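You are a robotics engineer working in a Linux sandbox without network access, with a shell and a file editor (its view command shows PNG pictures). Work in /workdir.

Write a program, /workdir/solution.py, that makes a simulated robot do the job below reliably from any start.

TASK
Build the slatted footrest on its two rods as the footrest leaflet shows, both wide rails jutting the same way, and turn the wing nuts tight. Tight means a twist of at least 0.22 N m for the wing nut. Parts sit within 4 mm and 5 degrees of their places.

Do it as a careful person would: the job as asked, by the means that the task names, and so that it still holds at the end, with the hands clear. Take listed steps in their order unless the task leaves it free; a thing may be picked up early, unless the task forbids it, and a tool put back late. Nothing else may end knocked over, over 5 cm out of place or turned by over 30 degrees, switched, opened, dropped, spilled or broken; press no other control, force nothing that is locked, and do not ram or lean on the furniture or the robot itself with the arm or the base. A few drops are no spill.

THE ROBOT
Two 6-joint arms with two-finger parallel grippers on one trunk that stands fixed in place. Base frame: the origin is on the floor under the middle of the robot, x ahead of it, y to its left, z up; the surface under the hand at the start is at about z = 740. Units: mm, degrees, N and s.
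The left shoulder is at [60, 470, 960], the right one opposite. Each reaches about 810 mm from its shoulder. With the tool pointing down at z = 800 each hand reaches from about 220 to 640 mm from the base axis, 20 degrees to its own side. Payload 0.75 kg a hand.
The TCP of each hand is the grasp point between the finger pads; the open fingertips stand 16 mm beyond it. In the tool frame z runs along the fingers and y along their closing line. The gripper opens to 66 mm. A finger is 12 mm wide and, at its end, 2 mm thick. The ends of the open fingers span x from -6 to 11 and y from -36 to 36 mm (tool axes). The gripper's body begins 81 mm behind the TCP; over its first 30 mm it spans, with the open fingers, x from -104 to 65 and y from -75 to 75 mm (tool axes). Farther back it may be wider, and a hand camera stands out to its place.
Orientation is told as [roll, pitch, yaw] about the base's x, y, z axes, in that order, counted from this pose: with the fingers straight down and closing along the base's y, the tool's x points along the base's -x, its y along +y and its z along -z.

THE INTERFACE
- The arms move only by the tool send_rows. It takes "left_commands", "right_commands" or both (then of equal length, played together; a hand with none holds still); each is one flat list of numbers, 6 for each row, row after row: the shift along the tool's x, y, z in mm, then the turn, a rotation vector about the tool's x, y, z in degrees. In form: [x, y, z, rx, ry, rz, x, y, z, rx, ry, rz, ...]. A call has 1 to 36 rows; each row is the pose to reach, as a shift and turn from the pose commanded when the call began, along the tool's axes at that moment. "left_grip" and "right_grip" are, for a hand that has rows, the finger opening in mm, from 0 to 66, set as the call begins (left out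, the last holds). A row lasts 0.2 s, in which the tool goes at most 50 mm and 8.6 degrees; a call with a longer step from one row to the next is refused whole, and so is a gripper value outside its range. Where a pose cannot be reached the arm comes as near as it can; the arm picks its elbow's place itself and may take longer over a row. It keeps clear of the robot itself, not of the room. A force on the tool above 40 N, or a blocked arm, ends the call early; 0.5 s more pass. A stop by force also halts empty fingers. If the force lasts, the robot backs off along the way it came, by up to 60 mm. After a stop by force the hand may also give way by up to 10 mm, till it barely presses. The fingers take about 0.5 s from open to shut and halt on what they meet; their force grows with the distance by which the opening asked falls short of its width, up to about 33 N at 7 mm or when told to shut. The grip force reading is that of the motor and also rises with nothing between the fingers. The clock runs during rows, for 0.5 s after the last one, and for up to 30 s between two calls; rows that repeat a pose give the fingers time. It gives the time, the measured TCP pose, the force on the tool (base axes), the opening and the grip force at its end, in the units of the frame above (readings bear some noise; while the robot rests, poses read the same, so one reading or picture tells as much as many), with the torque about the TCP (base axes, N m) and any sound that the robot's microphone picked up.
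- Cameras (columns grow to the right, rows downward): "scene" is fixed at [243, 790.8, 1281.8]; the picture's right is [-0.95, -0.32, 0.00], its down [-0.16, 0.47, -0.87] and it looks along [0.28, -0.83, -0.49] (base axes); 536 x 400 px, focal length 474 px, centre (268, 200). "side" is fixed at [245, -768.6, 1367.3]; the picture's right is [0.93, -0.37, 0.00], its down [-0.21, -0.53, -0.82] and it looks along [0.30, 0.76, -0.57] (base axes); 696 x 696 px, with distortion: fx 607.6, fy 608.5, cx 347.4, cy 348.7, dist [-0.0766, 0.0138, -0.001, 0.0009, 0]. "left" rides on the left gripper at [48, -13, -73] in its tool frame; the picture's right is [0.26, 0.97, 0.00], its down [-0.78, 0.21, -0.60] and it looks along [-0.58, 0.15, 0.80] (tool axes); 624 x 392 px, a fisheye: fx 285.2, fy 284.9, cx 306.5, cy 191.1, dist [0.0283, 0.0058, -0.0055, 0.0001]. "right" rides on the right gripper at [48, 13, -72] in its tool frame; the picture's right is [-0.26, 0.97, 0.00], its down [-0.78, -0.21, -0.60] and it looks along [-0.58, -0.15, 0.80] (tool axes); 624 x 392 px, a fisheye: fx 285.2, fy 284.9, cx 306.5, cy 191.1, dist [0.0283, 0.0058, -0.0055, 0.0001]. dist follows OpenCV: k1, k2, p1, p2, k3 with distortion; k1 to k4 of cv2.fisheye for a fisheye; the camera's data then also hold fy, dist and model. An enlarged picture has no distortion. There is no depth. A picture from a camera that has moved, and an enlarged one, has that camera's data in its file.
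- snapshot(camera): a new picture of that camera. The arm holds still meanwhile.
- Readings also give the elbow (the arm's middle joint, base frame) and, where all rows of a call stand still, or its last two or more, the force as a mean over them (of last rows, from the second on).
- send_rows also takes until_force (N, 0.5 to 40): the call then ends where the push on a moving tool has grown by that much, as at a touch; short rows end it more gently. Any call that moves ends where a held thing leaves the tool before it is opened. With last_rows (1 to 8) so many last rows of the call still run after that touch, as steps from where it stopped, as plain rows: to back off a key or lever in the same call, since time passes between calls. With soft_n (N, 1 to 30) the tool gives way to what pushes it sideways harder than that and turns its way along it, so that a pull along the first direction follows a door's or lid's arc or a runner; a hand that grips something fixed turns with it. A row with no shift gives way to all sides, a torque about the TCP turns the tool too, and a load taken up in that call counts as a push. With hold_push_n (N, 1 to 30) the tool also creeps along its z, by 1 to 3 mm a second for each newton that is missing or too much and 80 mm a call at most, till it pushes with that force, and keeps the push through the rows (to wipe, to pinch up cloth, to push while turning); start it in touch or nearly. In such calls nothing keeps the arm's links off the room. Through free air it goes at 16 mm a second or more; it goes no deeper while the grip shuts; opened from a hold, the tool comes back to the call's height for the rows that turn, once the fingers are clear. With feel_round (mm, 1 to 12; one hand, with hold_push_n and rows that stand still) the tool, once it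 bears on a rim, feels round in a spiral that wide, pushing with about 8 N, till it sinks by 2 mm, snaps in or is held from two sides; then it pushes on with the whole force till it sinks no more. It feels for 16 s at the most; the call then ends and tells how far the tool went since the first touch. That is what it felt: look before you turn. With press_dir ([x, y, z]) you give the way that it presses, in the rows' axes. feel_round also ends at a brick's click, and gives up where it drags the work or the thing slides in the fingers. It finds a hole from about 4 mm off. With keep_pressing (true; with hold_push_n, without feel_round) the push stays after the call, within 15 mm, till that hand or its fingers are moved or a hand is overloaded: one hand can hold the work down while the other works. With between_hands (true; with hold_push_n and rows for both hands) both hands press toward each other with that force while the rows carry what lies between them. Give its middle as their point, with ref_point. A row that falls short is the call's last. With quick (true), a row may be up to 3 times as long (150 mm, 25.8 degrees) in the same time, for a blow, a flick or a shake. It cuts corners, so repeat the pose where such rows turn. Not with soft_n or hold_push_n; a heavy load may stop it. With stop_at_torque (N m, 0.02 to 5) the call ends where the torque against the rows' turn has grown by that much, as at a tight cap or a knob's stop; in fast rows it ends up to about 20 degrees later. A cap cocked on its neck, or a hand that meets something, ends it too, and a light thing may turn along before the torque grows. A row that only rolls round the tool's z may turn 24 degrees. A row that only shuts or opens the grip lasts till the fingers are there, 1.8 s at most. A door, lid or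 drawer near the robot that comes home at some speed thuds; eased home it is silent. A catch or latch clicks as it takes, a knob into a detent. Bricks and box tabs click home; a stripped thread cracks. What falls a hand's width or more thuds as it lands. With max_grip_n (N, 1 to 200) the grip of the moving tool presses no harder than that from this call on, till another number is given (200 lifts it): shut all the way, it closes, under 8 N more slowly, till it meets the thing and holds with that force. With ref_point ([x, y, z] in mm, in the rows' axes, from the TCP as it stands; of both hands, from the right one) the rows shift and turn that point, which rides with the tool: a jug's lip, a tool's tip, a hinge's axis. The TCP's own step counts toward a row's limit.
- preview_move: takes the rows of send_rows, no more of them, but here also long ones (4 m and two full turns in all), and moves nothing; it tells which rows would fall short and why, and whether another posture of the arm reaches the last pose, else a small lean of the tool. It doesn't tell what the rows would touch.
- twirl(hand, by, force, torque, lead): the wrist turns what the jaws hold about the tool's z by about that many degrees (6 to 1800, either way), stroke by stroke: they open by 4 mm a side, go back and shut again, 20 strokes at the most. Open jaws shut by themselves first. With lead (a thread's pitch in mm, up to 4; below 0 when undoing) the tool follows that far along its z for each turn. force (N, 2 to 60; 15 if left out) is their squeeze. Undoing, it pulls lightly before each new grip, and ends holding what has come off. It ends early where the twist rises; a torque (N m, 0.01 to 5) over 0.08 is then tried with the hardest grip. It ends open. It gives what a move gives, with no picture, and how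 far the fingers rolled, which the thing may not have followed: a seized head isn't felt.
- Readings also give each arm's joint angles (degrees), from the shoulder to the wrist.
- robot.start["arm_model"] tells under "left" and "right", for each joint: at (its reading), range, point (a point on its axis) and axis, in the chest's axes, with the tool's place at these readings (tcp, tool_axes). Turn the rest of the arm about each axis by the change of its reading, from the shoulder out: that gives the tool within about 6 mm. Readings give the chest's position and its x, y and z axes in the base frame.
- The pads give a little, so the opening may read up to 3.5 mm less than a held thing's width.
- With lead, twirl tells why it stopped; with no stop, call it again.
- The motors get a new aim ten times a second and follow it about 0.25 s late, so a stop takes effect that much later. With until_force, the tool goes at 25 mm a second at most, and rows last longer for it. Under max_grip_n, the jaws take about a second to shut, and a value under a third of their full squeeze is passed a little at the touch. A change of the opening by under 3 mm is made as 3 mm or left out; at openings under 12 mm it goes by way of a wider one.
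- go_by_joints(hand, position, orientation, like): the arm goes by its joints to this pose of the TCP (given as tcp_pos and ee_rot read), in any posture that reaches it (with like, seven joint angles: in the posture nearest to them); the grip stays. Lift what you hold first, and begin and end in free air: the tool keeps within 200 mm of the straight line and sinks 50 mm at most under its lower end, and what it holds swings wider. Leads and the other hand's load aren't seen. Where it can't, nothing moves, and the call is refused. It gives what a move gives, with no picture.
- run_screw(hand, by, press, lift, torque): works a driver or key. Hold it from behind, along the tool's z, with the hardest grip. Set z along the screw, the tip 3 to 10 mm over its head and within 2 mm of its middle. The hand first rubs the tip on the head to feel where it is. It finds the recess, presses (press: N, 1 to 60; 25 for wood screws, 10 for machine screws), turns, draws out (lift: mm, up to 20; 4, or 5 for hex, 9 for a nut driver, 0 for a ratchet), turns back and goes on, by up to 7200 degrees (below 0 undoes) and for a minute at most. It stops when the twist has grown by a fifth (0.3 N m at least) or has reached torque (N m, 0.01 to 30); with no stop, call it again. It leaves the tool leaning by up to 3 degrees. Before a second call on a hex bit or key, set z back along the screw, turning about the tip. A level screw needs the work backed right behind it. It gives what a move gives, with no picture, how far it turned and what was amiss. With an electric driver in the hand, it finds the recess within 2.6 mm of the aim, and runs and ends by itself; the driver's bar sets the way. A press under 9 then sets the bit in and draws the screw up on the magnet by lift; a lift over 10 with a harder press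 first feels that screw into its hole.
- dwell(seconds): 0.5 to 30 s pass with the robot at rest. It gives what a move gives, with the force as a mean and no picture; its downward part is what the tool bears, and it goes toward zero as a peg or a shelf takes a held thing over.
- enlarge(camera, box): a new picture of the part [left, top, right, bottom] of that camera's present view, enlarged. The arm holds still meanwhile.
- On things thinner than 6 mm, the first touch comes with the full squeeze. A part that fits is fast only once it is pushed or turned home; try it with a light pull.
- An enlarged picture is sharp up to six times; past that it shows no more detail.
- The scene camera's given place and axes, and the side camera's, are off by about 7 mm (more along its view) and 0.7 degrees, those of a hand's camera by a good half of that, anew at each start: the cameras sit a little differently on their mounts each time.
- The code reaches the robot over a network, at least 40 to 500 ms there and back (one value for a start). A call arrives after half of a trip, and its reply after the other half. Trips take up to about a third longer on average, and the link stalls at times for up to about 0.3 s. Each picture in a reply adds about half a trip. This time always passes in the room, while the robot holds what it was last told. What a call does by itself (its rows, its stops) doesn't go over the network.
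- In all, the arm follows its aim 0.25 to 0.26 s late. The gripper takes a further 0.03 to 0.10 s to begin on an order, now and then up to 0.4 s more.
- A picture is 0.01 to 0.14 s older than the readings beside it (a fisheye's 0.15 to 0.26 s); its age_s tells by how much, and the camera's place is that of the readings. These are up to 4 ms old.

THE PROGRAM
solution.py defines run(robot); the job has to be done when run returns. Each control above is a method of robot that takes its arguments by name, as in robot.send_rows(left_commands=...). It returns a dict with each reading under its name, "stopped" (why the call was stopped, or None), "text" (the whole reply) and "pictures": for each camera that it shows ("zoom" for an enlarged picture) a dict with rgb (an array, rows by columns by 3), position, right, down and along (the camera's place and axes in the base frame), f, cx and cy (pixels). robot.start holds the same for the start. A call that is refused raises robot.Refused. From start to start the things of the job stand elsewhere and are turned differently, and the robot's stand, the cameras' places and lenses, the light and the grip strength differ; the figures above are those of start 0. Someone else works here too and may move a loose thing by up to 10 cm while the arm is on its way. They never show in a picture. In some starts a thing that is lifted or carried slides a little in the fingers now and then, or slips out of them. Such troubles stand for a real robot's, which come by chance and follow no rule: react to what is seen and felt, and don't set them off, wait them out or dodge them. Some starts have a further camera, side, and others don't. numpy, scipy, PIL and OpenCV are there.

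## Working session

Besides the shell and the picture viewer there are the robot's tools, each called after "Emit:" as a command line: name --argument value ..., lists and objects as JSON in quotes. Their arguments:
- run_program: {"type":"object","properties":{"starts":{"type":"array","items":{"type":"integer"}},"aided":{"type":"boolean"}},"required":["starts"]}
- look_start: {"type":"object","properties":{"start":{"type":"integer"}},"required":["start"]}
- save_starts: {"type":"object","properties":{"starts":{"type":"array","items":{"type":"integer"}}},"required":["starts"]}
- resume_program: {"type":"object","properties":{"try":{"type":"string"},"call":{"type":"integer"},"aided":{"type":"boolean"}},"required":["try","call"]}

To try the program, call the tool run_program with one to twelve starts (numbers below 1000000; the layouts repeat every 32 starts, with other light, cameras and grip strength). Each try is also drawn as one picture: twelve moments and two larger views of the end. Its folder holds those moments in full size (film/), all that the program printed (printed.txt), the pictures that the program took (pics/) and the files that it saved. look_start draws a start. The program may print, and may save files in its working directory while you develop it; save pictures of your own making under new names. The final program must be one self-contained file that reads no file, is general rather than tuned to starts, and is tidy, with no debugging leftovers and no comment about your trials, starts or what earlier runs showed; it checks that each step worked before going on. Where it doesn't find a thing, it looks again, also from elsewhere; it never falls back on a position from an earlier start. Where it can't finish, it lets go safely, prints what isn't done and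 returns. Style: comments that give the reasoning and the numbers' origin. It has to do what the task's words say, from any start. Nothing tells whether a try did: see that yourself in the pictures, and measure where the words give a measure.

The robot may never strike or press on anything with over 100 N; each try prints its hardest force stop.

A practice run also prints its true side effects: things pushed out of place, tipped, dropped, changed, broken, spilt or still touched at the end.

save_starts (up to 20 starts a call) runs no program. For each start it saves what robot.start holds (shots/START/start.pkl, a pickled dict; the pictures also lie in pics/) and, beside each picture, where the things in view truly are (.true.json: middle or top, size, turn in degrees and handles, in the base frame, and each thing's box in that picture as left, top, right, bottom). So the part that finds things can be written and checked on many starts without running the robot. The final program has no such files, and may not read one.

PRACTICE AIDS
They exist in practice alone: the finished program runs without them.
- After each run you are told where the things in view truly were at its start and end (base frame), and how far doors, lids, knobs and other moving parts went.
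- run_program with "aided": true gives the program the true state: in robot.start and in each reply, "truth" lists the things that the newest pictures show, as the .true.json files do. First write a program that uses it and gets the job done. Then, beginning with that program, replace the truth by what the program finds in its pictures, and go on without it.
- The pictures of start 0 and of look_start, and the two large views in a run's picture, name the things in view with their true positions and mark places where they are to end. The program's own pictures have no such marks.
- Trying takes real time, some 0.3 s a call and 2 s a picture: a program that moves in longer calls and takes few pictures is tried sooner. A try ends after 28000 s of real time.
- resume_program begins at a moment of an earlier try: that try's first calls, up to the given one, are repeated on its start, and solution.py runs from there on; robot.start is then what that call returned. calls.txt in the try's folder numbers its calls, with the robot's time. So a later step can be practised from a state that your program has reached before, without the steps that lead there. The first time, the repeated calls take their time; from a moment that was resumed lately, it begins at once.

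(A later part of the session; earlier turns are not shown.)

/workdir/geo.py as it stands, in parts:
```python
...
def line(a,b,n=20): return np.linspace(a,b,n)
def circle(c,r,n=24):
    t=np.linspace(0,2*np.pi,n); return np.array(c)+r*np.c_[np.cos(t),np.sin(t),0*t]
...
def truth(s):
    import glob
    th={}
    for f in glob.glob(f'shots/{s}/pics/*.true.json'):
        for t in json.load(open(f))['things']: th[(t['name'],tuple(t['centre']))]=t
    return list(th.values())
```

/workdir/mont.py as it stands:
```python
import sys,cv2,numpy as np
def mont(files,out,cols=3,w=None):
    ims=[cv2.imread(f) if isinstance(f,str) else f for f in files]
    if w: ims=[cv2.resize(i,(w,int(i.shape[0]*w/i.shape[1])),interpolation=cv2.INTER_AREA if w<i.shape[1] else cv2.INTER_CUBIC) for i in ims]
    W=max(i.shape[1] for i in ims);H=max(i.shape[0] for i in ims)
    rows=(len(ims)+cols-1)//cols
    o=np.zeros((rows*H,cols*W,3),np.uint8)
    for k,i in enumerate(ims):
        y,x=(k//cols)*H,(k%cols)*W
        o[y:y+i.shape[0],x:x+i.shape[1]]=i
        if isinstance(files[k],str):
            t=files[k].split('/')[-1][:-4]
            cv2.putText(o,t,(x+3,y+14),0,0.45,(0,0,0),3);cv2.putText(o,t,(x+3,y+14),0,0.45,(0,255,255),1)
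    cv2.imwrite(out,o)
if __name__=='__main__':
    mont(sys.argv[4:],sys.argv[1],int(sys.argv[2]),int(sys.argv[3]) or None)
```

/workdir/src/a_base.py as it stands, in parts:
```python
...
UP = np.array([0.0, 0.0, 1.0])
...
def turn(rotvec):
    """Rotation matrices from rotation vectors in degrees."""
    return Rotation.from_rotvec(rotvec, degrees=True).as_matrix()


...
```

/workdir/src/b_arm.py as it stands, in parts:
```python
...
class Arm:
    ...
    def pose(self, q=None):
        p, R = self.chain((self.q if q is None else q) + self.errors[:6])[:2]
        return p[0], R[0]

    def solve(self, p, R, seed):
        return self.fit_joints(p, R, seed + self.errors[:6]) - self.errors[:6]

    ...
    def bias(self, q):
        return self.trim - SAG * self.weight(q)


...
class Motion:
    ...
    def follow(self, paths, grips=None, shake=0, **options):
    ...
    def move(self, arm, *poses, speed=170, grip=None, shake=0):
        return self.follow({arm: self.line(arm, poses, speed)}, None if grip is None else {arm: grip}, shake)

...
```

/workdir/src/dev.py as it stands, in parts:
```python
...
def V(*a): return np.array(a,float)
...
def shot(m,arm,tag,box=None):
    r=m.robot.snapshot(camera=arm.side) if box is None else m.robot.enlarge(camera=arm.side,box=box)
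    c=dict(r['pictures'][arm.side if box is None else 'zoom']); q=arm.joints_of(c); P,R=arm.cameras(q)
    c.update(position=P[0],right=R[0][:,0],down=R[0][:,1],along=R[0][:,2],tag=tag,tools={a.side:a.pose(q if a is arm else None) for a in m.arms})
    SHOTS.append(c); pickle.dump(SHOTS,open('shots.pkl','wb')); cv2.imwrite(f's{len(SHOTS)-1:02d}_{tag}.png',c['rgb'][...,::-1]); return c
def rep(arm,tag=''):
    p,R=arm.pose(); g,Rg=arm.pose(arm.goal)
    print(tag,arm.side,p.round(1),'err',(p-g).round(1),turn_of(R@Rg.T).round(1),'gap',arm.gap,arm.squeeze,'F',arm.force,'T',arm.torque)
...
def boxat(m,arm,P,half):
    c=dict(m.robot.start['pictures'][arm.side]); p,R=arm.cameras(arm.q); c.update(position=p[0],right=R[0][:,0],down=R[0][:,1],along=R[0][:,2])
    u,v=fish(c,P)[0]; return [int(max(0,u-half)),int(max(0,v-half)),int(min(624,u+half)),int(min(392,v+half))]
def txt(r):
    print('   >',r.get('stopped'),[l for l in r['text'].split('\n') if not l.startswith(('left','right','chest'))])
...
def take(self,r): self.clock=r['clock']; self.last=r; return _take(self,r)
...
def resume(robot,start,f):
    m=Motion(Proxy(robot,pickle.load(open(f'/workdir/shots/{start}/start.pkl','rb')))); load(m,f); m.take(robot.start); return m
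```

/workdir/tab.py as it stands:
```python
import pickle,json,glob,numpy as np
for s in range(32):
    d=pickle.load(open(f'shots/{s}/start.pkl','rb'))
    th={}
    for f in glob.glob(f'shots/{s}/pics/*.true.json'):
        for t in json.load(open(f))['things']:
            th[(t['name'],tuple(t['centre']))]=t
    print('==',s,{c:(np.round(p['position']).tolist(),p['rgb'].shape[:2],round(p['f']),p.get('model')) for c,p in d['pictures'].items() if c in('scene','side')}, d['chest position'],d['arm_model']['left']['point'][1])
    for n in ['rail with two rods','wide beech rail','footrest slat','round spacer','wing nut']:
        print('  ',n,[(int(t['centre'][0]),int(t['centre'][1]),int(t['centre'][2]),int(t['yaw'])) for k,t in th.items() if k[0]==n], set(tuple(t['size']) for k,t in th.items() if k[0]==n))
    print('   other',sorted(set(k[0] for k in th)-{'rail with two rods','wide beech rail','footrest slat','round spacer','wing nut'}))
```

Emit:
resume_program --try "013_start0" --call 17

```text
start 0: the program crashed; ended at 80 s after 19 calls; force stops 0; side effects: none; picture: runs/014_start0/film.png
truly, at the start (base frame, mm): round spacer middle [457.0, 208.0, 750.0], turned 80.0 degrees; round spacer middle [542.0, 327.0, 750.0], turned 96.0 degrees; footrest slat middle [517.0, -174.0, 750.0], turned 177.0 degrees; round spacer middle [650.0, 166.0, 750.0], turned 105.0 degrees; round spacer middle [537.0, 258.0, 750.0], turned 115.0 degrees; footrest slat middle [679.0, -246.0, 750.0], turned -177.0 degrees; round spacer middle [678.0, 258.0, 750.0], turned 101.0 degrees; round spacer middle [664.0, 348.0, 750.0], turned 115.0 degrees; wide beech rail middle [593.0, -362.0, 750.0], turned -178.0 degrees; wing nut middle [349.0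, 209.0, 752.0], turned 120.0 degrees; wing nut middle [468.0, 355.0, 752.0], turned 92.0 degrees; rail with two rods middle [557.0, 30.0, 817.0], turned -90.0 degrees; locking peg middle [469.0, 526.0, 760.0], turned 90.0 degrees; peg rest middle [472.0, 550.0, 750.0], turned -90.0 degrees; locking peg middle [469.0, 574.0, 760.0], turned 90.0 degrees
truly, at the end (base frame, mm): round spacer middle [457.0, 208.0, 750.0], turned 80.0 degrees; round spacer middle [542.0, 327.0, 750.0], turned 96.0 degrees; footrest slat middle [517.0, -174.0, 750.0], turned 177.0 degrees; round spacer middle [650.0, 166.0, 750.0], turned 105.0 degrees; round spacer middle [537.0, 258.0, 750.0], turned 115.0 degrees; footrest slat middle [679.0, -246.0, 750.0], turned -177.0 degrees; round spacer middle [678.0, 258.0, 750.0], turned 101.0 degrees; round spacer middle [664.0, 348.0, 750.0], turned 115.0 degrees; wide beech rail middle [593.0, -362.0, 750.0], turned -178.0 degrees; wing nut middle [547.0, 139.0, 899.0], turned 149.0 degrees; wing nut middle [468.0, 355.0, 752.0], turned 92.0 degrees; rail with two rods middle [557.0, 30.0, 817.0], turned -90.0 degrees; footrest leaflet middle [813.0, 93.0, 873.0], turned -90.0 degrees; locking peg middle [469.0, 526.0, 760.0], turned 90.0 degrees
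open left [553.7 137.8 911. ] err [ 1.2 -0.6  1.9] [-0.2 -0.3  0. ] gap 23.8 0.0 F [ 2.25 -1.03 -3.86] T [-0.07 -0.02 -0.01]
up left [552.9 138.1 952.2] err [ 0.4 -0.3  8.1] [-0.4 -0.7  0. ] gap 23.8 0.1 F [ 3.4 -3.  -1. ] T [ 0.01  0.02 -0.02]
back left [548.  136.2 951.3] err [ 0.1 -3.1 12.9] [-0.9 -1.3  2.1] gap 23.8 0.0 F [12.1 -9.5  1.7] T [0.06 0.24 0.04]
[  34.35   44.39   42.82   -0.     82.73 -174.89]
down left [548.2 137.2 922.1] err [ 0.2 -2.2 13.7] [-0.8 -1.4  1.7] gap 23.8 0.1 F [ 3.1 -2.1 -1. ] T [0.08 0.08 0.01]
turn left [546.6 131.7 923.5] err [-1.4 -7.6 15.1] [-1.2 -1.8  1.2] gap 24.1 0.7 F [ 8.7 -5.5 -0.2] T [-0.02 -0.05 -0.01]
turn left [548.3 136.2 924.2] err [ 0.2 -3.2 15.8] [-0.9 -1.7  1.5] gap 23.8 0.1 F [ 4.4 -4.6 -0.7] T [-0.01  0.11 -0.02]
turn left [549.3 136.7 924.4] err [ 1.3 -2.7 16.1] [-1.1 -1.8  1.4] gap 23.6 0.1 F [ 6.2 -3.7  0.5] T [ 0.19  0.07 -0.06]
turn left [547.6 134.6 924.6] err [-0.4 -4.8 16.3] [-1.1 -1.8  1.5] gap 23.8 0.0 F [ 5.6 -4.  -0.3] T [-0.04 -0.18  0.01]
Traceback (most recent call last):
  File "solution.py", line 270, in run
    m.follow({L:np.linspace(L.goal,q0,12)[1:]}); rep(L,'back'); print(L.q)
    ~~~~~~~~^^^^^^^^^^^^^^^^^^^^^^^^^^^^^^^^^^^
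  File "solution.py", line 211, in follow
    return self.play(aims, grips, quick=True, **options)
           ~~~~~~~~~^^^^^^^^^^^^^^^^^^^^^^^^^^^^^^^^^^^^
  File "solution.py", line 180, in play
    reply = self.take(self.robot.send_rows(**call))
                      ~~~~~~~~~~~~~~~~~~~~^^^^^^^^
Refused: row 1 steps farther than a row can; nothing moved
```

```bash
cd /workdir; python3 mont.py v/a.png 5 260 runs/014_start0/s*_*.png; cat runs/014_start0/calls.txt | tail -22
```

```text
14 40.8 s send_rows
15 41.2 s enlarge
16 41.9 s enlarge
17 51.4 s send_rows
18 52.9 s send_rows
19 53.3 s enlarge
20 55.6 s send_rows
21 56.0 s enlarge
22 56.7 s enlarge
23 60.4 s send_rows
24 62.4 s send_rows
25 62.8 s enlarge
26 65.7 s send_rows
27 66.1 s enlarge
28 69.0 s send_rows
29 69.5 s enlarge
30 72.4 s send_rows
31 72.9 s enlarge
32 75.8 s send_rows
33 76.2 s enlarge
34 78.5 s send_rows
35 78.9 s enlarge
```

View /workdir/v/a.png

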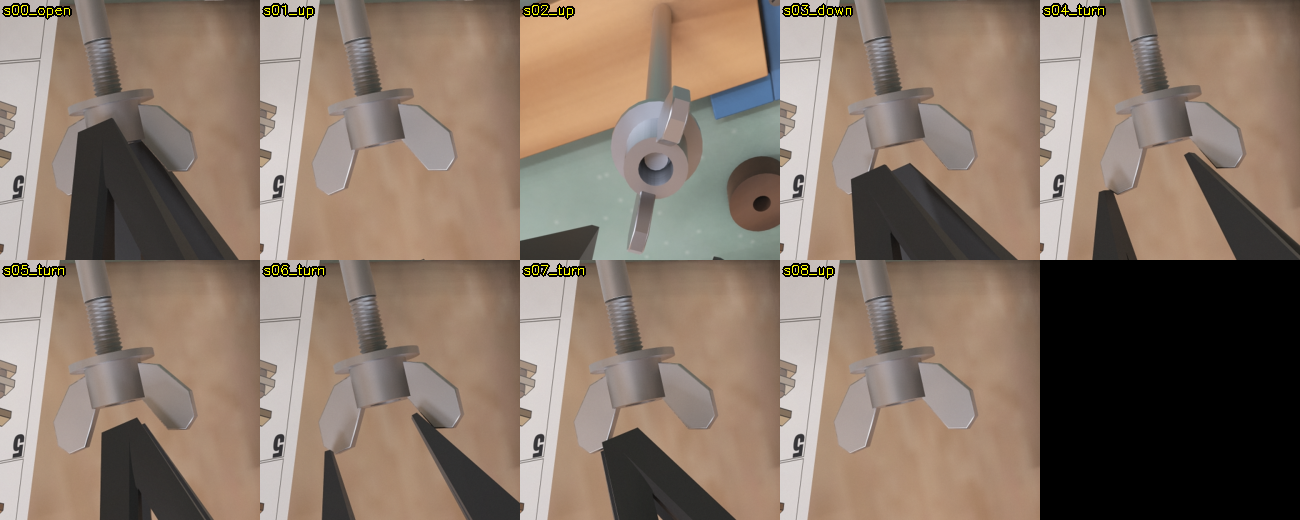

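```bash
cd /workdir; cat src/a_base.py src/b_arm.py src/dev.py - > solution.py <<'E'
def run(robot):
    m=resume(robot,0,'013_start0/state'); L,R=m.arms; L.trim[:]=0; L.aim=L.q+L.bias(L.q)[0]; L.goal=L.q.copy(); T=V(547,140,895)
    box=boxat(m,R,T+5*UP,40)
    p,Rg=L.pose()
    m.move(L,(p,Rg),grip=22); rep(L,'open')
    m.move(L,(p+35*UP,Rg),speed=60); rep(L,'up')
    g=T+V(1,-1,1)-Rg@V(3,0,11)
    for k in range(3):
        q=L.solve(g+30*UP,Rg,np.r_[L.goal[:5],0]); q0=q.copy(); q0[5]-=165
        m.follow({L:np.linspace(L.goal,q0,18)[1:]}); rep(L,'back'); print(L.q)
        R0=L.pose(q0)[1]
        c=T+V(1,-1,1-1.25*k)
        m.move(L,(c-R0@V(0,0,11),R0),speed=60,shake=0); rep(L,'down'); shot(m,R,'down',box)
        qs=L.goal.copy()
        for i in range(4):
            q1=L.goal.copy(); q1[5]+=82
            m.follow({L:np.linspace(L.goal,q1,8)[1:]}); rep(L,'turn'); 
            if k==0 or i==3: shot(m,R,'turn',box)
        p,R1=L.pose(L.goal); m.move(L,(p+30*UP,R1),speed=60); shot(m,R,'up',box)
E
```

```text
(no output)
```

Emit:
resume_program --try "013_start0" --call 17

```text
start 0: the program ran to its end; ended at 121 s after 35 calls; force stops 0; side effects: none; picture: runs/015_start0/film.png
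truly, at the start (base frame, mm): round spacer middle [457.0, 208.0, 750.0], turned 80.0 degrees; round spacer middle [542.0, 327.0, 750.0], turned 96.0 degrees; footrest slat middle [517.0, -174.0, 750.0], turned 177.0 degrees; round spacer middle [650.0, 166.0, 750.0], turned 105.0 degrees; round spacer middle [537.0, 258.0, 750.0], turned 115.0 degrees; footrest slat middle [679.0, -246.0, 750.0], turned -177.0 degrees; round spacer middle [678.0, 258.0, 750.0], turned 101.0 degrees; round spacer middle [664.0, 348.0, 750.0], turned 115.0 degrees; wide beech rail middle [593.0, -362.0, 750.0], turned -178.0 degrees; wing nut middle [349.0, 209.0, 752.0], turned 120.0 degrees; wing nut middle [468.0, 355.0, 752.0], turned 92.0 degrees; rail with two rods middle [557.0, 30.0, 817.0], turned -90.0 degrees; locking peg middle [469.0, 526.0, 760.0], turned 90.0 degrees; peg rest middle [472.0, 550.0, 750.0], turned -90.0 degrees; locking peg middle [469.0, 574.0, 760.0], turned 90.0 degrees
truly, at the end (base frame, mm): round spacer middle [457.0, 208.0, 750.0], turned 80.0 degrees; round spacer middle [542.0, 327.0, 750.0], turned 96.0 degrees; footrest slat middle [517.0, -174.0, 750.0], turned 177.0 degrees; round spacer middle [650.0, 166.0, 750.0], turned 105.0 degrees; round spacer middle [537.0, 258.0, 750.0], turned 115.0 degrees; footrest slat middle [679.0, -246.0, 750.0], turned -177.0 degrees; round spacer middle [678.0, 258.0, 750.0], turned 101.0 degrees; round spacer middle [664.0, 348.0, 750.0], turned 115.0 degrees; wide beech rail middle [593.0, -362.0, 750.0], turned -178.0 degrees; wing nut middle [516.0, 139.0, 900.0], turned 124.0 degrees; wing nut middle [468.0, 355.0, 752.0], turned 92.0 degrees; rail with two rods middle [543.0, 29.0, 822.0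], turned -90.0 degrees; footrest leaflet middle [813.0, 93.0, 873.0], turned -90.0 degrees; locking peg middle [469.0, 526.0, 760.0], turned 90.0 degrees
 0.1 F [-2.91  1.93 -0.5 ] T [-0.12 -0.04 -0.03]
up left [551.5 139.3 940.9] err [-1.1  0.9 -3.2] [0.3 0.4 0. ] gap 21.8 0.1 F [-8.7  6.8 -3.7] T [-0.09 -0.16  0.03]
back left [549.1 139.3 933.3] err [ 0.2  0.9 -4. ] [ 0.4  0.5 -0. ] gap 21.8 0.2 F [-7.8  4.9 -3. ] T [-0.07 -0.16  0.02]
[  33.94   46.59   41.91    0.3    83.61 -162.4 ]
down left [547.6 141.  905.3] err [ 1.1  1.  -1.5] [0.1 0.  0. ] gap 21.9 0.5 F [ 3.2 -1.2  0.3] T [ 0.03  0.05 -0.01]
turn left [540.2 130.6 905.4] err [-6.4 -9.4 -1.4] [-0.1  0.2 -1.3] gap 21.4 0.1 F [-8.8  2.3 -2.7] T [-0.03 -0.2  -0.07]
turn left [539.5 123.3 910.7] err [ -7.1 -16.7   3.9] [-0.9 -0.8 -2.3] gap 20.7 0.0 F [ 10.5 -11.6   5. ] T [ 0.26  0.11 -0.12]
turn left [538.5 122.1 912.2] err [ -8.1 -18.    5.4] [-1.2 -0.6 -1.5] gap 20.6 0.3 F [ 2.9 -6.8  3.5] T [-0.05 -0.01 -0.01]
turn left [546.9 138.  910.2] err [ 0.4 -2.   3.3] [-0.4 -0.5 -0.1] gap 21.2 0.0 F [ 6.2 -4.1  3.3] T [0.05 0.19 0.01]
back left [548.5 138.  938. ] err [-0.3 -0.3  0.6] [-0.1 -0.1 -0.1] gap 21.2 0.2 F [ 0.9 -0.9  0.9] T [-0.06  0.13 -0.04]
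[  34.04   45.78   42.61    0.39   83.   -162.42]
down left [548.1 140.7 907.1] err [1.6 0.7 1.5] [-0.1 -0.2 -0.1] gap 21.2 0.1 F [-3.8  3.3 -0.6] T [-0.12 -0.05 -0.03]
turn left [542.4 130.9 906.5] err [-4.2 -9.1  0.9] [-0.4 -0.3 -1.3] gap 21.4 0.4 F [ 9.4 -9.6  4.8] T [ 0.16  0.05 -0.09]
turn left [539.2 122.6 911.8] err [ -7.4 -17.4   6.2] [-1.  -0.8 -2.4] gap 20.9 0.1 F [-1.  -3.7  4.5] T [-0.01 -0.25 -0.09]
turn left [539.4 122.  917.2] err [ -7.1 -18.1  11.6] [-1.4 -1.  -1.5] gap 20.7 0.0 F [ 5.8 -9.2  8.6] T [0.17 0.25 0.07]
turn left [550.9 143.8 911.3] err [4.4 3.7 5.7] [-0.3 -0.7  0.2] gap 21.2 0.1 F [ 6.  -1.9  4.1] T [ 0.12  0.17 -0.05]
back left [548.8 138.9 938. ] err [-0.   0.5  0.7] [ 0.   0.1 -0.1] gap 21.4 0.1 F [-1.7  1.3  0.7] T [-0.06  0.04  0.  ]
[  33.95   45.93   42.3     0.41   83.33 -162.46]
down left [547.9 138.6 901.6] err [ 1.4 -1.4 -2.8] [-0.2 -0.2 -0.1] gap 21.4 0.4 F [11.  -7.1  3.2] T [ 0.1   0.17 -0.01]
turn left [547.8 143.6 901.4] err [ 1.2  3.7 -3. ] [0.4 0.4 0.1] gap 21.4 0.0 F [-7.3  6.1 -3. ] T [-0.09 -0.22  0.01]
turn left [550.2 146.1 902.6] err [ 3.5  6.  -1.8] [ 0.5 -0.   0.3] gap 21.2 0.1 F [ 5.6 -2.9  2.6] T [ 0.2   0.1  -0.07]
turn left [548.6 142.6 903. ] err [ 2.   2.6 -1.4] [ 0.1 -0.1  0.2] gap 21.4 0.1 F [-2.6  2.8 -1.3] T [-0.04 -0.19  0.01]
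turn left [547.5 142.  904.4] err [1.  2.  0.1] [0.2 0.1 0.1] gap 21.4 0.1 F [-3.5  2.7  0.3] T [0.08 0.16 0.04]
```

```bash
cd /workdir; python3 mont.py v/a.png 5 260 runs/015_start0/s*_*.png
```

```text
(no output)
```

View /workdir/v/a.png

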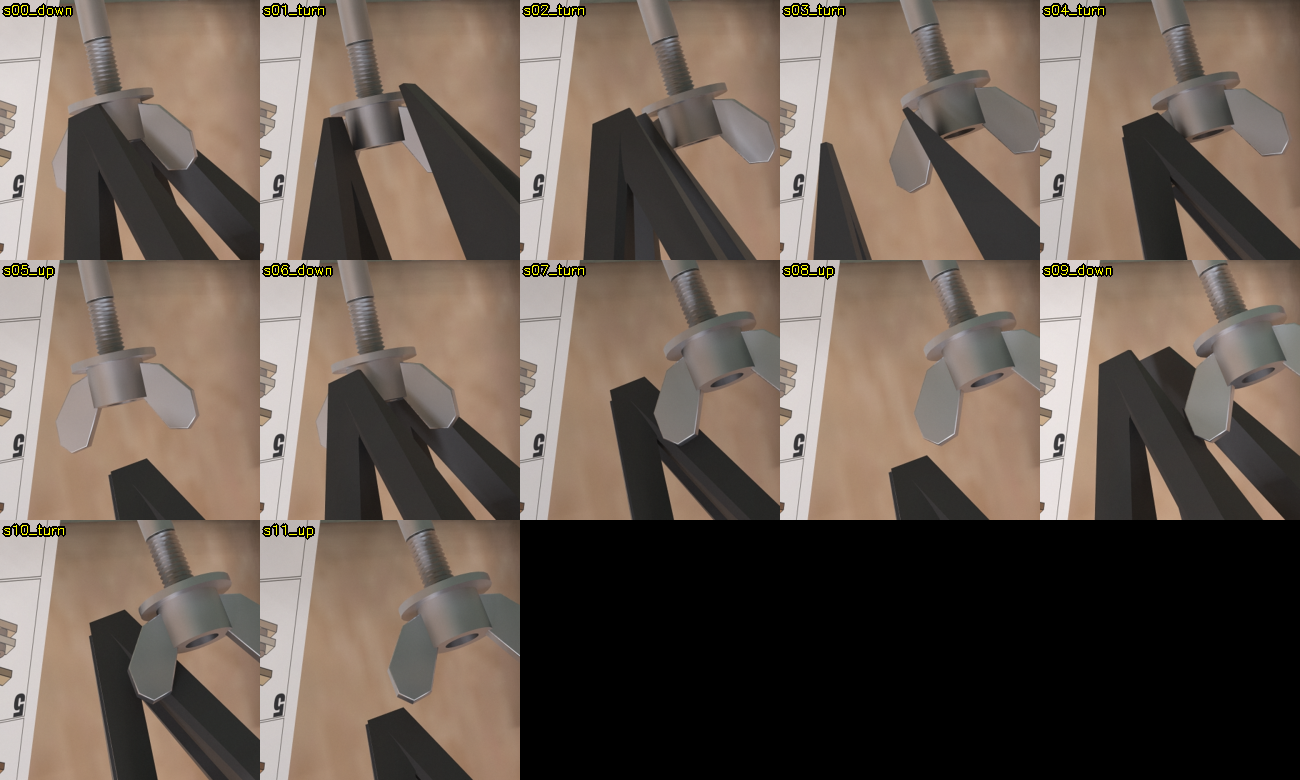

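```bash
cd /workdir; cat src/a_base.py src/b_arm.py src/dev.py - > solution.py <<'E'
def run(robot):
    m=resume(robot,0,'013_start0/state'); L,R=m.arms; L.trim[:]=0; L.aim=L.q+L.bias(L.q)[0]; L.goal=L.q.copy(); T=V(547,140,895)
    box=boxat(m,R,T+5*UP,40)
    p,Rg=L.pose(); c=p+Rg@V(3,0,11); print('c',c)
    for i in range(1,6):
        R1=Rg@turn([0,0,30*i])
        m.move(L,(c-R1@V(3,0,11),R1)); rep(L,'turn'); print(L.q-L.goal); shot(m,R,'turn',box)
    p,R1=L.pose()
    m.move(L,(p,R1),grip=30); shot(m,R,'open',box)
    m.move(L,(p+30*UP,R1),grip=50); shot(m,R,'up',box)
    R2=R1@turn([0,0,-90]); 
    m.move(L,(c+30*UP-R2@V(0,0,8),R2),(c+V(-2,0,5)-R2@V(0,0,8),R2),shake=16); rep(L,'down'); shot(m,R,'down',box)
    r=m.take(robot.twirl(hand='left',by=360,force=15,lead=1.25,torque=0.3)); txt(r); rep(L,'twirl'); shot(m,R,'twirl',box)
    r=m.take(robot.twirl(hand='left',by=720,force=15,lead=1.25,torque=0.3)); txt(r); rep(L,'twirl'); shot(m,R,'twirl',box)
E
```

```text
(no output)
```

Emit:
resume_program --try "013_start0" --call 17

```text
start 0: the program ran to its end; ended at 156 s after 20 calls; force stops 0; side effects: foot nut1 is still touched; picture: runs/016_start0/film.png
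truly, at the start (base frame, mm): round spacer middle [457.0, 208.0, 750.0], turned 80.0 degrees; round spacer middle [542.0, 327.0, 750.0], turned 96.0 degrees; footrest slat middle [517.0, -174.0, 750.0], turned 177.0 degrees; round spacer middle [650.0, 166.0, 750.0], turned 105.0 degrees; round spacer middle [537.0, 258.0, 750.0], turned 115.0 degrees; footrest slat middle [679.0, -246.0, 750.0], turned -177.0 degrees; round spacer middle [678.0, 258.0, 750.0], turned 101.0 degrees; round spacer middle [664.0, 348.0, 750.0], turned 115.0 degrees; wide beech rail middle [593.0, -362.0, 750.0], turned -178.0 degrees; wing nut middle [349.0, 209.0, 752.0], turned 120.0 degrees; wing nut middle [468.0, 355.0, 752.0], turned 92.0 degrees; rail with two rods middle [557.0, 30.0, 817.0], turned -90.0 degrees; locking peg middle [469.0, 526.0, 760.0], turned 90.0 degrees; peg rest middle [472.0, 550.0, 750.0], turned -90.0 degrees; locking peg middle [469.0, 574.0, 760.0], turned 90.0 degrees
truly, at the end (base frame, mm): round spacer middle [457.0, 208.0, 750.0], turned 80.0 degrees; round spacer middle [542.0, 327.0, 750.0], turned 96.0 degrees; footrest slat middle [517.0, -174.0, 750.0], turned 177.0 degrees; round spacer middle [650.0, 166.0, 750.0], turned 105.0 degrees; round spacer middle [537.0, 258.0, 750.0], turned 115.0 degrees; footrest slat middle [679.0, -246.0, 750.0], turned -177.0 degrees; round spacer middle [678.0, 258.0, 750.0], turned 101.0 degrees; round spacer middle [664.0, 348.0, 750.0], turned 115.0 degrees; wide beech rail middle [593.0, -362.0, 750.0], turned -178.0 degrees; wing nut middle [547.0, 141.0, 898.0], turned -108.0 degrees; wing nut middle [468.0, 355.0, 752.0], turned 92.0 degrees; rail with two rods middle [557.0, 31.0, 817.0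], turned -90.0 degrees; footrest leaflet middle [813.0, 93.0, 873.0], turned -90.0 degrees; locking peg middle [469.0, 526.0, 760.0], turned 90.0 degrees; peg rest middle [472.0, 550.0, 750.0], turned -90.0 degrees
c [551.61 139.02 897.78]
turn left [551.8 137.7 908.3] err [ 0.4  0.3 -0.7] [-0.2 -0.   0.8] gap 15.1 33.3 F [ 8.5 -6.1  4.4] T [-0.05  0.36  0.02]
[-0.06 -0.1   0.34  0.05 -0.37  0.78]
turn left [549.3 137.1 908.3] err [-0.6  0.  -0.6] [-0.2  0.3  0.6] gap 15.6 32.6 F [ 6.7 -3.5  3.7] T [0.03 0.69 0.1 ]
[-0.03 -0.02  0.13  0.19  0.01  0.55]
turn left [548.5 137.6 908.2] err [ 0.1  0.1 -0.5] [-0.2 -0.   0.2] gap 15.8 33.6 F [ 8.8 -6.5  6.2] T [0.31 0.53 0.07]
[-0.04 -0.1   0.29  0.09 -0.29  0.16]
turn left [547.6 138.8 907.9] err [ 0.2  0.2 -0.4] [ 0.1  0.  -0.1] gap 15.6 33.0 F [ 1.6 -0.7  1.5] T [0.29 0.27 0.01]
[-0.01  0.1  -0.11 -0.03  0.08 -0.15]
turn left [547.6 140.3 907.6] err [ 0.5  0.2 -0.6] [ 0.  -0.   0.3] gap 15.1 32.5 F [ 5.8 -5.   4.5] T [0.25 0.25 0.07]
[-0.01  0.13 -0.12 -0.08  0.    0.28]
down left [548.6 140.3 905.7] err [ 0.1  0.5 -4.9] [ 0.1 -0.   0.1] gap 50.2 0.0 F [10.7 -6.8  1.7] T [0.16 0.14 0.01]
   > the grip shut on nothing ['clock: 126.5', 'fingers rolled: 90.0', 'strokes: 2', 'stopped: the grip shut on nothing']
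twirl left [551.7 138.6 875.3] err [  3.2  -1.2 -35.4] [ 12.7  -7.3 -87.7] gap 15.5 12.6 F [-5.91  4.07  0.03] T [-0.06 -0.21 -0.01]
   > the arm has no room for the strokes ['clock: 155.5', 'fingers rolled: 3.0', 'strokes: 3', 'stopped: the arm has no room for the strokes']
twirl left [550.2 137.1 871.6] err [  1.7  -2.6 -39.1] [  16.8   -9.8 -116.5] gap 21.6 13.2 F [ 7.1 -5.   1.8] T [0.08 0.02 0.03]
```

```bash
cd /workdir; python3 mont.py v/a.png 5 260 runs/016_start0/s*_*.png
```

```text
(no output)
```

View /workdir/v/a.png

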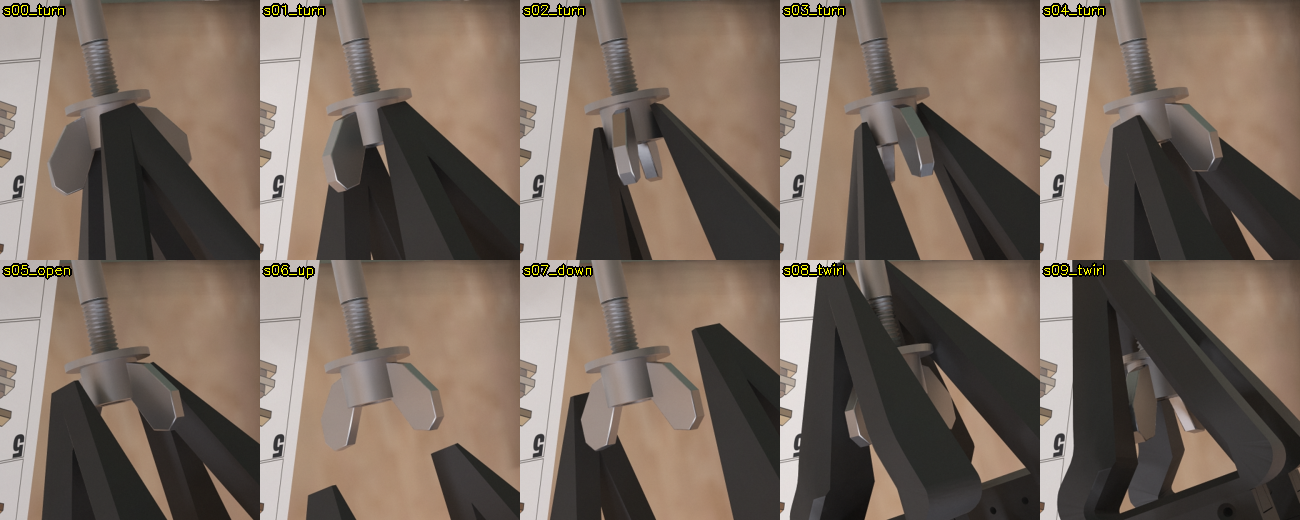

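```bash
cd /workdir; sed -n '/^def run/,$p' runs/006_start0/solution.py; cat ba.py; cat shots/0/pics/000_side.true.json | head -c 900; python3 tab.py | grep -A5 '^==' | cut -c1-220 | head -24
```

```text
def run(robot):
    s=robot.start
    cmd={h:[np.array(s[h+'_tcp_pos']),R0.copy()] for h in('left','right')}
    log=[]
    def rows(h,p,R,step=40,hold=2):
        p0,Ra=cmd[h]
        d=Ra.T@(np.array(p)-p0); w=Rot.from_matrix(Ra.T@R).as_rotvec(degrees=True)
        n=int(max(1,np.ceil(np.linalg.norm(d)/step),np.ceil(np.linalg.norm(w)/8)))
        out=[]
        for i in list(range(1,n+1))+[n]*hold: out+=list(np.r_[d,w]*i/n)
        return [float(x) for x in out]
    def go(h,p,R,**k):
        r=robot.send_rows(**{h+'_commands':rows(h,p,R)},**k)
        cmd[h]=[np.array(p,float),R]
        if r['stopped']: print(h,p,r['stopped'])
        return r
    rng=np.random.default_rng(1)
    for h,g in(('left',1),('right',-1)):
        o='right' if g>0 else 'left'
        go(o,[300,-g*300,1020],lean(0,0))
        go(h,[400,g*250,1020],lean(0,0))
        P=[(400,250,1020,0,0,0),(400,120,1020,-20,0,0),(450,200,980,-30,0,0),(450,200,980,-30,0,90),(450,200,980,-30,0,160),(480,160,980,-30,25,160),(560,140,960,-34,30,160),(560,140,960,-34,30,90),(547,140,950,-34,20,0),(500,100,960,-70,25,0),(420,60,960,-50,20,0),(360,60,850,-50,10,0),(360,60,850,0,10,0),(360,200,850,-30,10,0),(450,280,840,-20,20,0),(550,280,830,-20,20,0),(650,280,830,-20,35,0),(550,280,830,-20,20,0),(550,280,830,-60,20,0),(450,300,900,-20,-10,0),(450,300,900,-20,0,-90),(450,300,980,-20,0,-150),(450,200,980,-30,0,-60),(450,200,980,-30,0,0),(400,250,1020,0,0,0)]
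        for (x,y,z,az,th,ro) in P:
            y=g*y+(0 if g>0 else 40)
            if g<0 and y<-200: y-=40
            r0=go(h,[x,y,z],lean(g*az,th,g*ro))
            r=robot.snapshot(camera=h); r['cmd']=cmd[h]; r['hand']=h; r['r0']=r0
            log.append(r)
    s=dict(s); pickle.dump((s,log),open('cal.pkl','wb'))
import pickle,sys,numpy as np,cv2,time
from geo import *
from scipy.optimize import least_squares
from scipy.sparse import lil_matrix
def rays(c,uv):
    x=(uv[:,0]-c['cx'])/c['f'];y=(uv[:,1]-c['cy'])/c['fy'];rd=np.hypot(x,y)+1e-12;th=rd.copy();k=c['dist']
    for _ in range(8):
        t2=th*th; th=rd/(1+t2*(k[0]+t2*(k[1]+t2*(k[2]+t2*k[3]))))
    return np.c_[x/rd*np.sin(th),y/rd*np.sin(th),np.cos(th)]
st=int(sys.argv[1])
s,log=pickle.load(open(f'runs/006_start{st}/cal.pkl','rb'))
C=[r['pictures'][r['hand']] for r in log]
mask={}
for h in('left','right'):
    G=np.array([cv2.cvtColor(c['rgb'],cv2.COLOR_RGB2GRAY) for c,r in zip(C,log) if r['hand']==h]).astype(float)
    m=(np.percentile(G,30,axis=0)>75).astype(np.uint8); mask[h]=cv2.erode(m,np.ones((11,11),np.uint8))
sift=cv2.SIFT_create(3000,contrastThreshold=0.008,enable_precise_upscale=True)
F=[]
for c,r in zip(C,log):
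    g=cv2.cvtColor(c['rgb'],cv2.COLOR_RGB2GRAY); kp,d=sift.detectAndCompute(g,mask[r['hand']])
    keep=[i for i,k in enumerate(kp) if k.size<10]
    uv=np.array([kp[i].pt for i in keep]); d=d[keep]; d=np.sqrt(d/d.sum(1,keepdims=True)); F.append((uv,d,rays(c,uv)))
print([len(f[0]) for f in F])
par={}
def find(a):
    while par.setdefault(a,a)!=a: par[a]=par[par[a]];a=par[a]
    return a
for i in range(len(C)):
    for j in range(i):
        S=F[i][1]@F[j][1].T; b=S.argmax(1); s2=np.partition(S,-2,axis=1)[:,-2]; s1=S.max(1)
        ok=(np.sqrt(np.maximum(2-2*s1,0))<0.75*np.sqrt(2-2*s2))&(S.argmax(0)[b]==np.arange(len(b)))
        a=np.nonzero(ok)[0]; b=b[a]
        if len(a)<12: continue
        ra,rb=F[i][2][a],F[j][2][b]; k=(ra[:,2]>.3)&(rb[:,2]>.3); a,b,ra,rb=a[k],b[k],ra[k],rb[k]
        if len(a)<12: continue
        E,m=cv2.findEssentialMat(ra[:,:2]/ra[:,2:],rb[:,:2]/rb[:,2:],np.eye(3),cv2.RANSAC,.999,0.004)
        if m is None or m.sum()<12: continue
        for x,y in zip(a[m.ravel()>0],b[m.ravel()>0]): par[find((i,x))]=find((j,y))
T={}
for k in list(par): T.setdefault(find(k),[]).append(k)
T=[t for t in T.values() if len(t)>=3 and len({k[0] for k in t})==len(t)]
Rs=np.array([RC(c) for c in C]); Rs=Rot.from_matrix(Rs).as_matrix(); Ps=np.array([c['position'] for c in C])
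X=[];obs=[]
for t in T:
    D=np.array([Rs[i]@F[i][2][k] for i,k in t]);O=Ps[[i for i,k in t]]
    A=np.eye(3)-D[:,:,None]*D[:,None,:]
    if np.linalg.eigvalsh(A.sum(0))[0]<0.02: continue
    x=np.linalg.solve(A.sum(0),np.einsum('nij,nj->i',A,O)); v=x-O; v/=np.linalg.norm(v,axis=1)[:,None]
    if (v*D).sum(1).min()<np.cos(.15): continue
    for i,k in t: obs.append((i,len(X),*F[i][2][k]))
    X.append(x)
X=np.array(X);obs=np.array(obs);ci=obs[:,0].astype(int);pi=obs[:,1].astype(int);D=obs[:,2:]
print(len(X),len(obs),np.bincount(ci,minlength=len(C)))
import scipy.sparse as sp, scipy.sparse.linalg as sl
def skew(v):
    z=0*v[:,0]; return np.stack([np.c_[z,-v[:,2],v[:,1]],np.c_[v[:,2],z,-v[:,0]],np.c_[-v[:,1],v[:,0],z]],1)
R=Rs.copy();P=Ps.copy();n=len(C)
for it,sc in enumerate([20,20,10,10,5,5,3,2,2,1,1,1,.6,.6,.6,.6,.6,.6,.6,.6]):
    v=X[pi]-P[ci];L=np.linalg.norm(v,axis=1);u=v/L[:,None];d=np.einsum('nij,nj->ni',R[ci],D)
    e=(u-d)*285;en=np.linalg.norm(e,axis=1);w=1/np.sqrt(1+(en/sc)**2)
    Jx=(np.eye(3)-u[:,:,None]*u[:,None,:])/L[:,None,None]*285
    Jb=np.concatenate([-Jx,skew(d)*285,Jx],2)*w[:,None,None]
    cols=np.concatenate([ci[:,None]*6+np.arange(6),n*6+pi[:,None]*3+np.arange(3)],1)
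    J=sp.csr_matrix((Jb.ravel(),(np.repeat(np.arange(3*len(e)),9),np.repeat(cols,3,0).ravel())),shape=(3*len(e),n*6+3*len(X)))
    pw=np.r_[np.tile([1/30]*3+[1/.2]*3,n),np.full(3*len(X),1e-4)]**2
    pe=np.r_[np.c_[P-Ps,Rot.from_matrix(R@Rs.transpose(0,2,1)).as_rotvec()].ravel(),np.zeros(3*len(X))]
    dx=-sl.spsolve((J.T@J+sp.diags(pw)).tocsc(),J.T@(e*w[:,None]).ravel()+pw*pe)
    a=dx[:n*6].reshape(-1,6);P+=a[:,:3];R=Rot.from_rotvec(a[:,3:]).as_matrix()@R;X+=dx[n*6:].reshape(-1,3)
print('median px',np.median(en),(en<1).mean())
pickle.dump(dict(R=R,P=P,X=X,ci=ci,pi=pi,D=D,en=en),open(f'ba{st}.pkl','wb'))
{"time_s": 0.0, "things": [{"name": "round spacer", "centre": [457.0, 208.0, 750.0], "size": [36.0, 36.0, 20.0], "yaw": 80.0, "tilt": 0, "foot_top_z": [740.0, 760.0], "box": [254, 312, 274, 330]}, {"name": "round spacer", "centre": [542.0, 327.0, 750.0], "size": [36.0, 36.0, 20.0], "yaw": 96.0, "tilt": 0, "foot_top_z": [740.0, 760.0], "box": [279, 276, 297, 293]}, {"name": "footrest slat", "centre": [517.0, -174.0, 750.0], "size": [300.0, 38.0, 20.0], "yaw": 177.0, "tilt": 0, "foot_top_z": [740.0, 760.0], "box": [269, 407, 470, 479]}, {"name": "round spacer", "centre": [650.0, 166.0, 750.0], "size": [36.0, 36.0, 20.0], "yaw": 105.0, "tilt": 0, "foot_top_z": [740.0, 760.0], "box": [357, 302, 375, 321]}, {"name": "round spacer", "centre": [537.0, 258.0, 750.0], "size": [36.0, 36.0, 20.0], "yaw": 115.0, "tilt": 0, "foot_top_z": [740.0, 760.0], "box": [287, 292, 305, 309]}, {"name": "footres== 0 {'scene': ([243.0, 791.0, 1282.0], (400, 536), 474, None), 'side': ([245.0, -769.0, 1367.0], (696, 696), 608, 'radial')} [-0.0, -0.1, 959.9] [60.0, 470.0, 0.0]
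   rail with two rods [(557, 30, 817, -90)] {(300.0, 58.0, 155.0)}
   wide beech rail [(593, -362, 750, -178)] {(300.0, 58.0, 20.0)}
   footrest slat [(517, -174, 750, 177), (679, -246, 750, -177)] {(300.0, 38.0, 20.0)}
   round spacer [(457, 208, 750, 80), (542, 327, 750, 96), (650, 166, 750, 105), (537, 258, 750, 115), (678, 258, 750, 101), (664, 348, 750, 115)] {(36.0, 36.0, 20.0)}
   wing nut [(349, 209, 752, 120), (468, 355, 752, 92)] {(40.0, 24.0, 24.0)}
--
== 1 {'scene': ([209.0, -796.0, 1267.0], (400, 536), 488, None), 'side': ([280.0, 605.0, 1574.0], (696, 696), 640, 'radial')} [0.0, 0.0, 959.8] [60.0, 470.0, 0.0]
   rail with two rods [(557, 30, 817, -90)] {(300.0, 58.0, 155.0)}
   wide beech rail [(546, -350, 750, -173)] {(300.0, 58.0, 20.0)}
   footrest slat [(569, -186, 750, -177), (582, -253, 750, 180)] {(300.0, 38.0, 20.0)}
   round spacer [(518, 249, 750, 129), (435, 330, 750, 127), (676, 124, 750, 76), (607, 342, 750, 89), (702, 201, 750, 81), (594, 277, 750, 121)] {(36.0, 36.0, 20.0)}
   wing nut [(403, 211, 752, 98), (530, 374, 752, 129)] {(40.0, 24.0, 24.0)}
--
== 2 {'scene': ([-116.0, 1005.0, 1137.0], (400, 536), 550, None), 'side': ([155.0, -619.0, 2046.0], (696, 696), 746, 'radial')} [-0.1, 0.1, 960.0] [60.0, 470.0, 0.0]
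   rail with two rods [(557, 30, 817, -90)] {(300.0, 58.0, 155.0)}
   wide beech rail [(562, -356, 750, 174)] {(300.0, 58.0, 20.0)}
   footrest slat [(545, -189, 750, 176), (516, -274, 750, 179)] {(300.0, 38.0, 20.0)}
   round spacer [(641, 113, 750, 56), (515, 290, 750, 61), (658, 188, 750, 73), (590, 250, 750, 89), (692, 262, 750, 88), (586, 346, 750, 112)] {(36.0, 36.0, 20.0)}
   wing nut [(472, 173, 752, 123), (395, 264, 752, 139)] {(40.0, 24.0, 24.0)}
--
== 3 {'scene': ([301.0, 860.0, 1112.0], (400, 536), 550, None), 'side': ([167.0, -731.0, 1396.0], (696, 696), 728, 'radial')} [0.1, 0.2, 960.1] [60.0, 470.0, 0.0]
   rail with two rods [(557, 30, 817, -90)] {(300.0, 58.0, 155.0)}
   wide beech rail [(607, -339, 750, 179)] {(300.0, 58.0, 20.0)}
```

```bash
cd /workdir; cat > lay.py <<'E'
from geo import *
import pickle
ims=[]
for s in range(32):
    im=np.full((330,200,3),255,np.uint8); f=lambda p:(int((p[0]-250)/3),int((480-p[1])/3))
    for t in truth(s):
        c=t['centre'];n=t['name']
        if n=='round spacer': cv2.circle(im,f(c),6,(20,40,100),-1)
        elif n=='wing nut':
            d=20*np.array([np.cos(np.radians(t['yaw'])),np.sin(np.radians(t['yaw'])),0]);cv2.circle(im,f(c),4,(128,128,128),-1);cv2.line(im,f(c-d),f(c+d),(0,0,0),1)
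        elif n in('footrest slat','wide beech rail','rail with two rods'):
            cv2.fillPoly(im,[np.int32(cv2.boxPoints((f(c),(100,t['size'][1]/3),-t['yaw'])))],(60,160,230) if n!='footrest slat' else (150,210,230))
        else: cv2.circle(im,f(c),3,(255,0,0),-1)
    for y in(140,-80): cv2.circle(im,f((547,y)),2,(0,0,0),-1)
    cv2.putText(im,str(s),(3,14),0,.5,(0,0,255)); cv2.rectangle(im,(0,0),(199,329),(0,0,0)); ims.append(im)
cv2.imwrite('v/a.png',np.vstack([np.hstack(ims[i*8:i*8+8]) for i in range(4)]))
E
python3 lay.py
```

```text
(no output)
```

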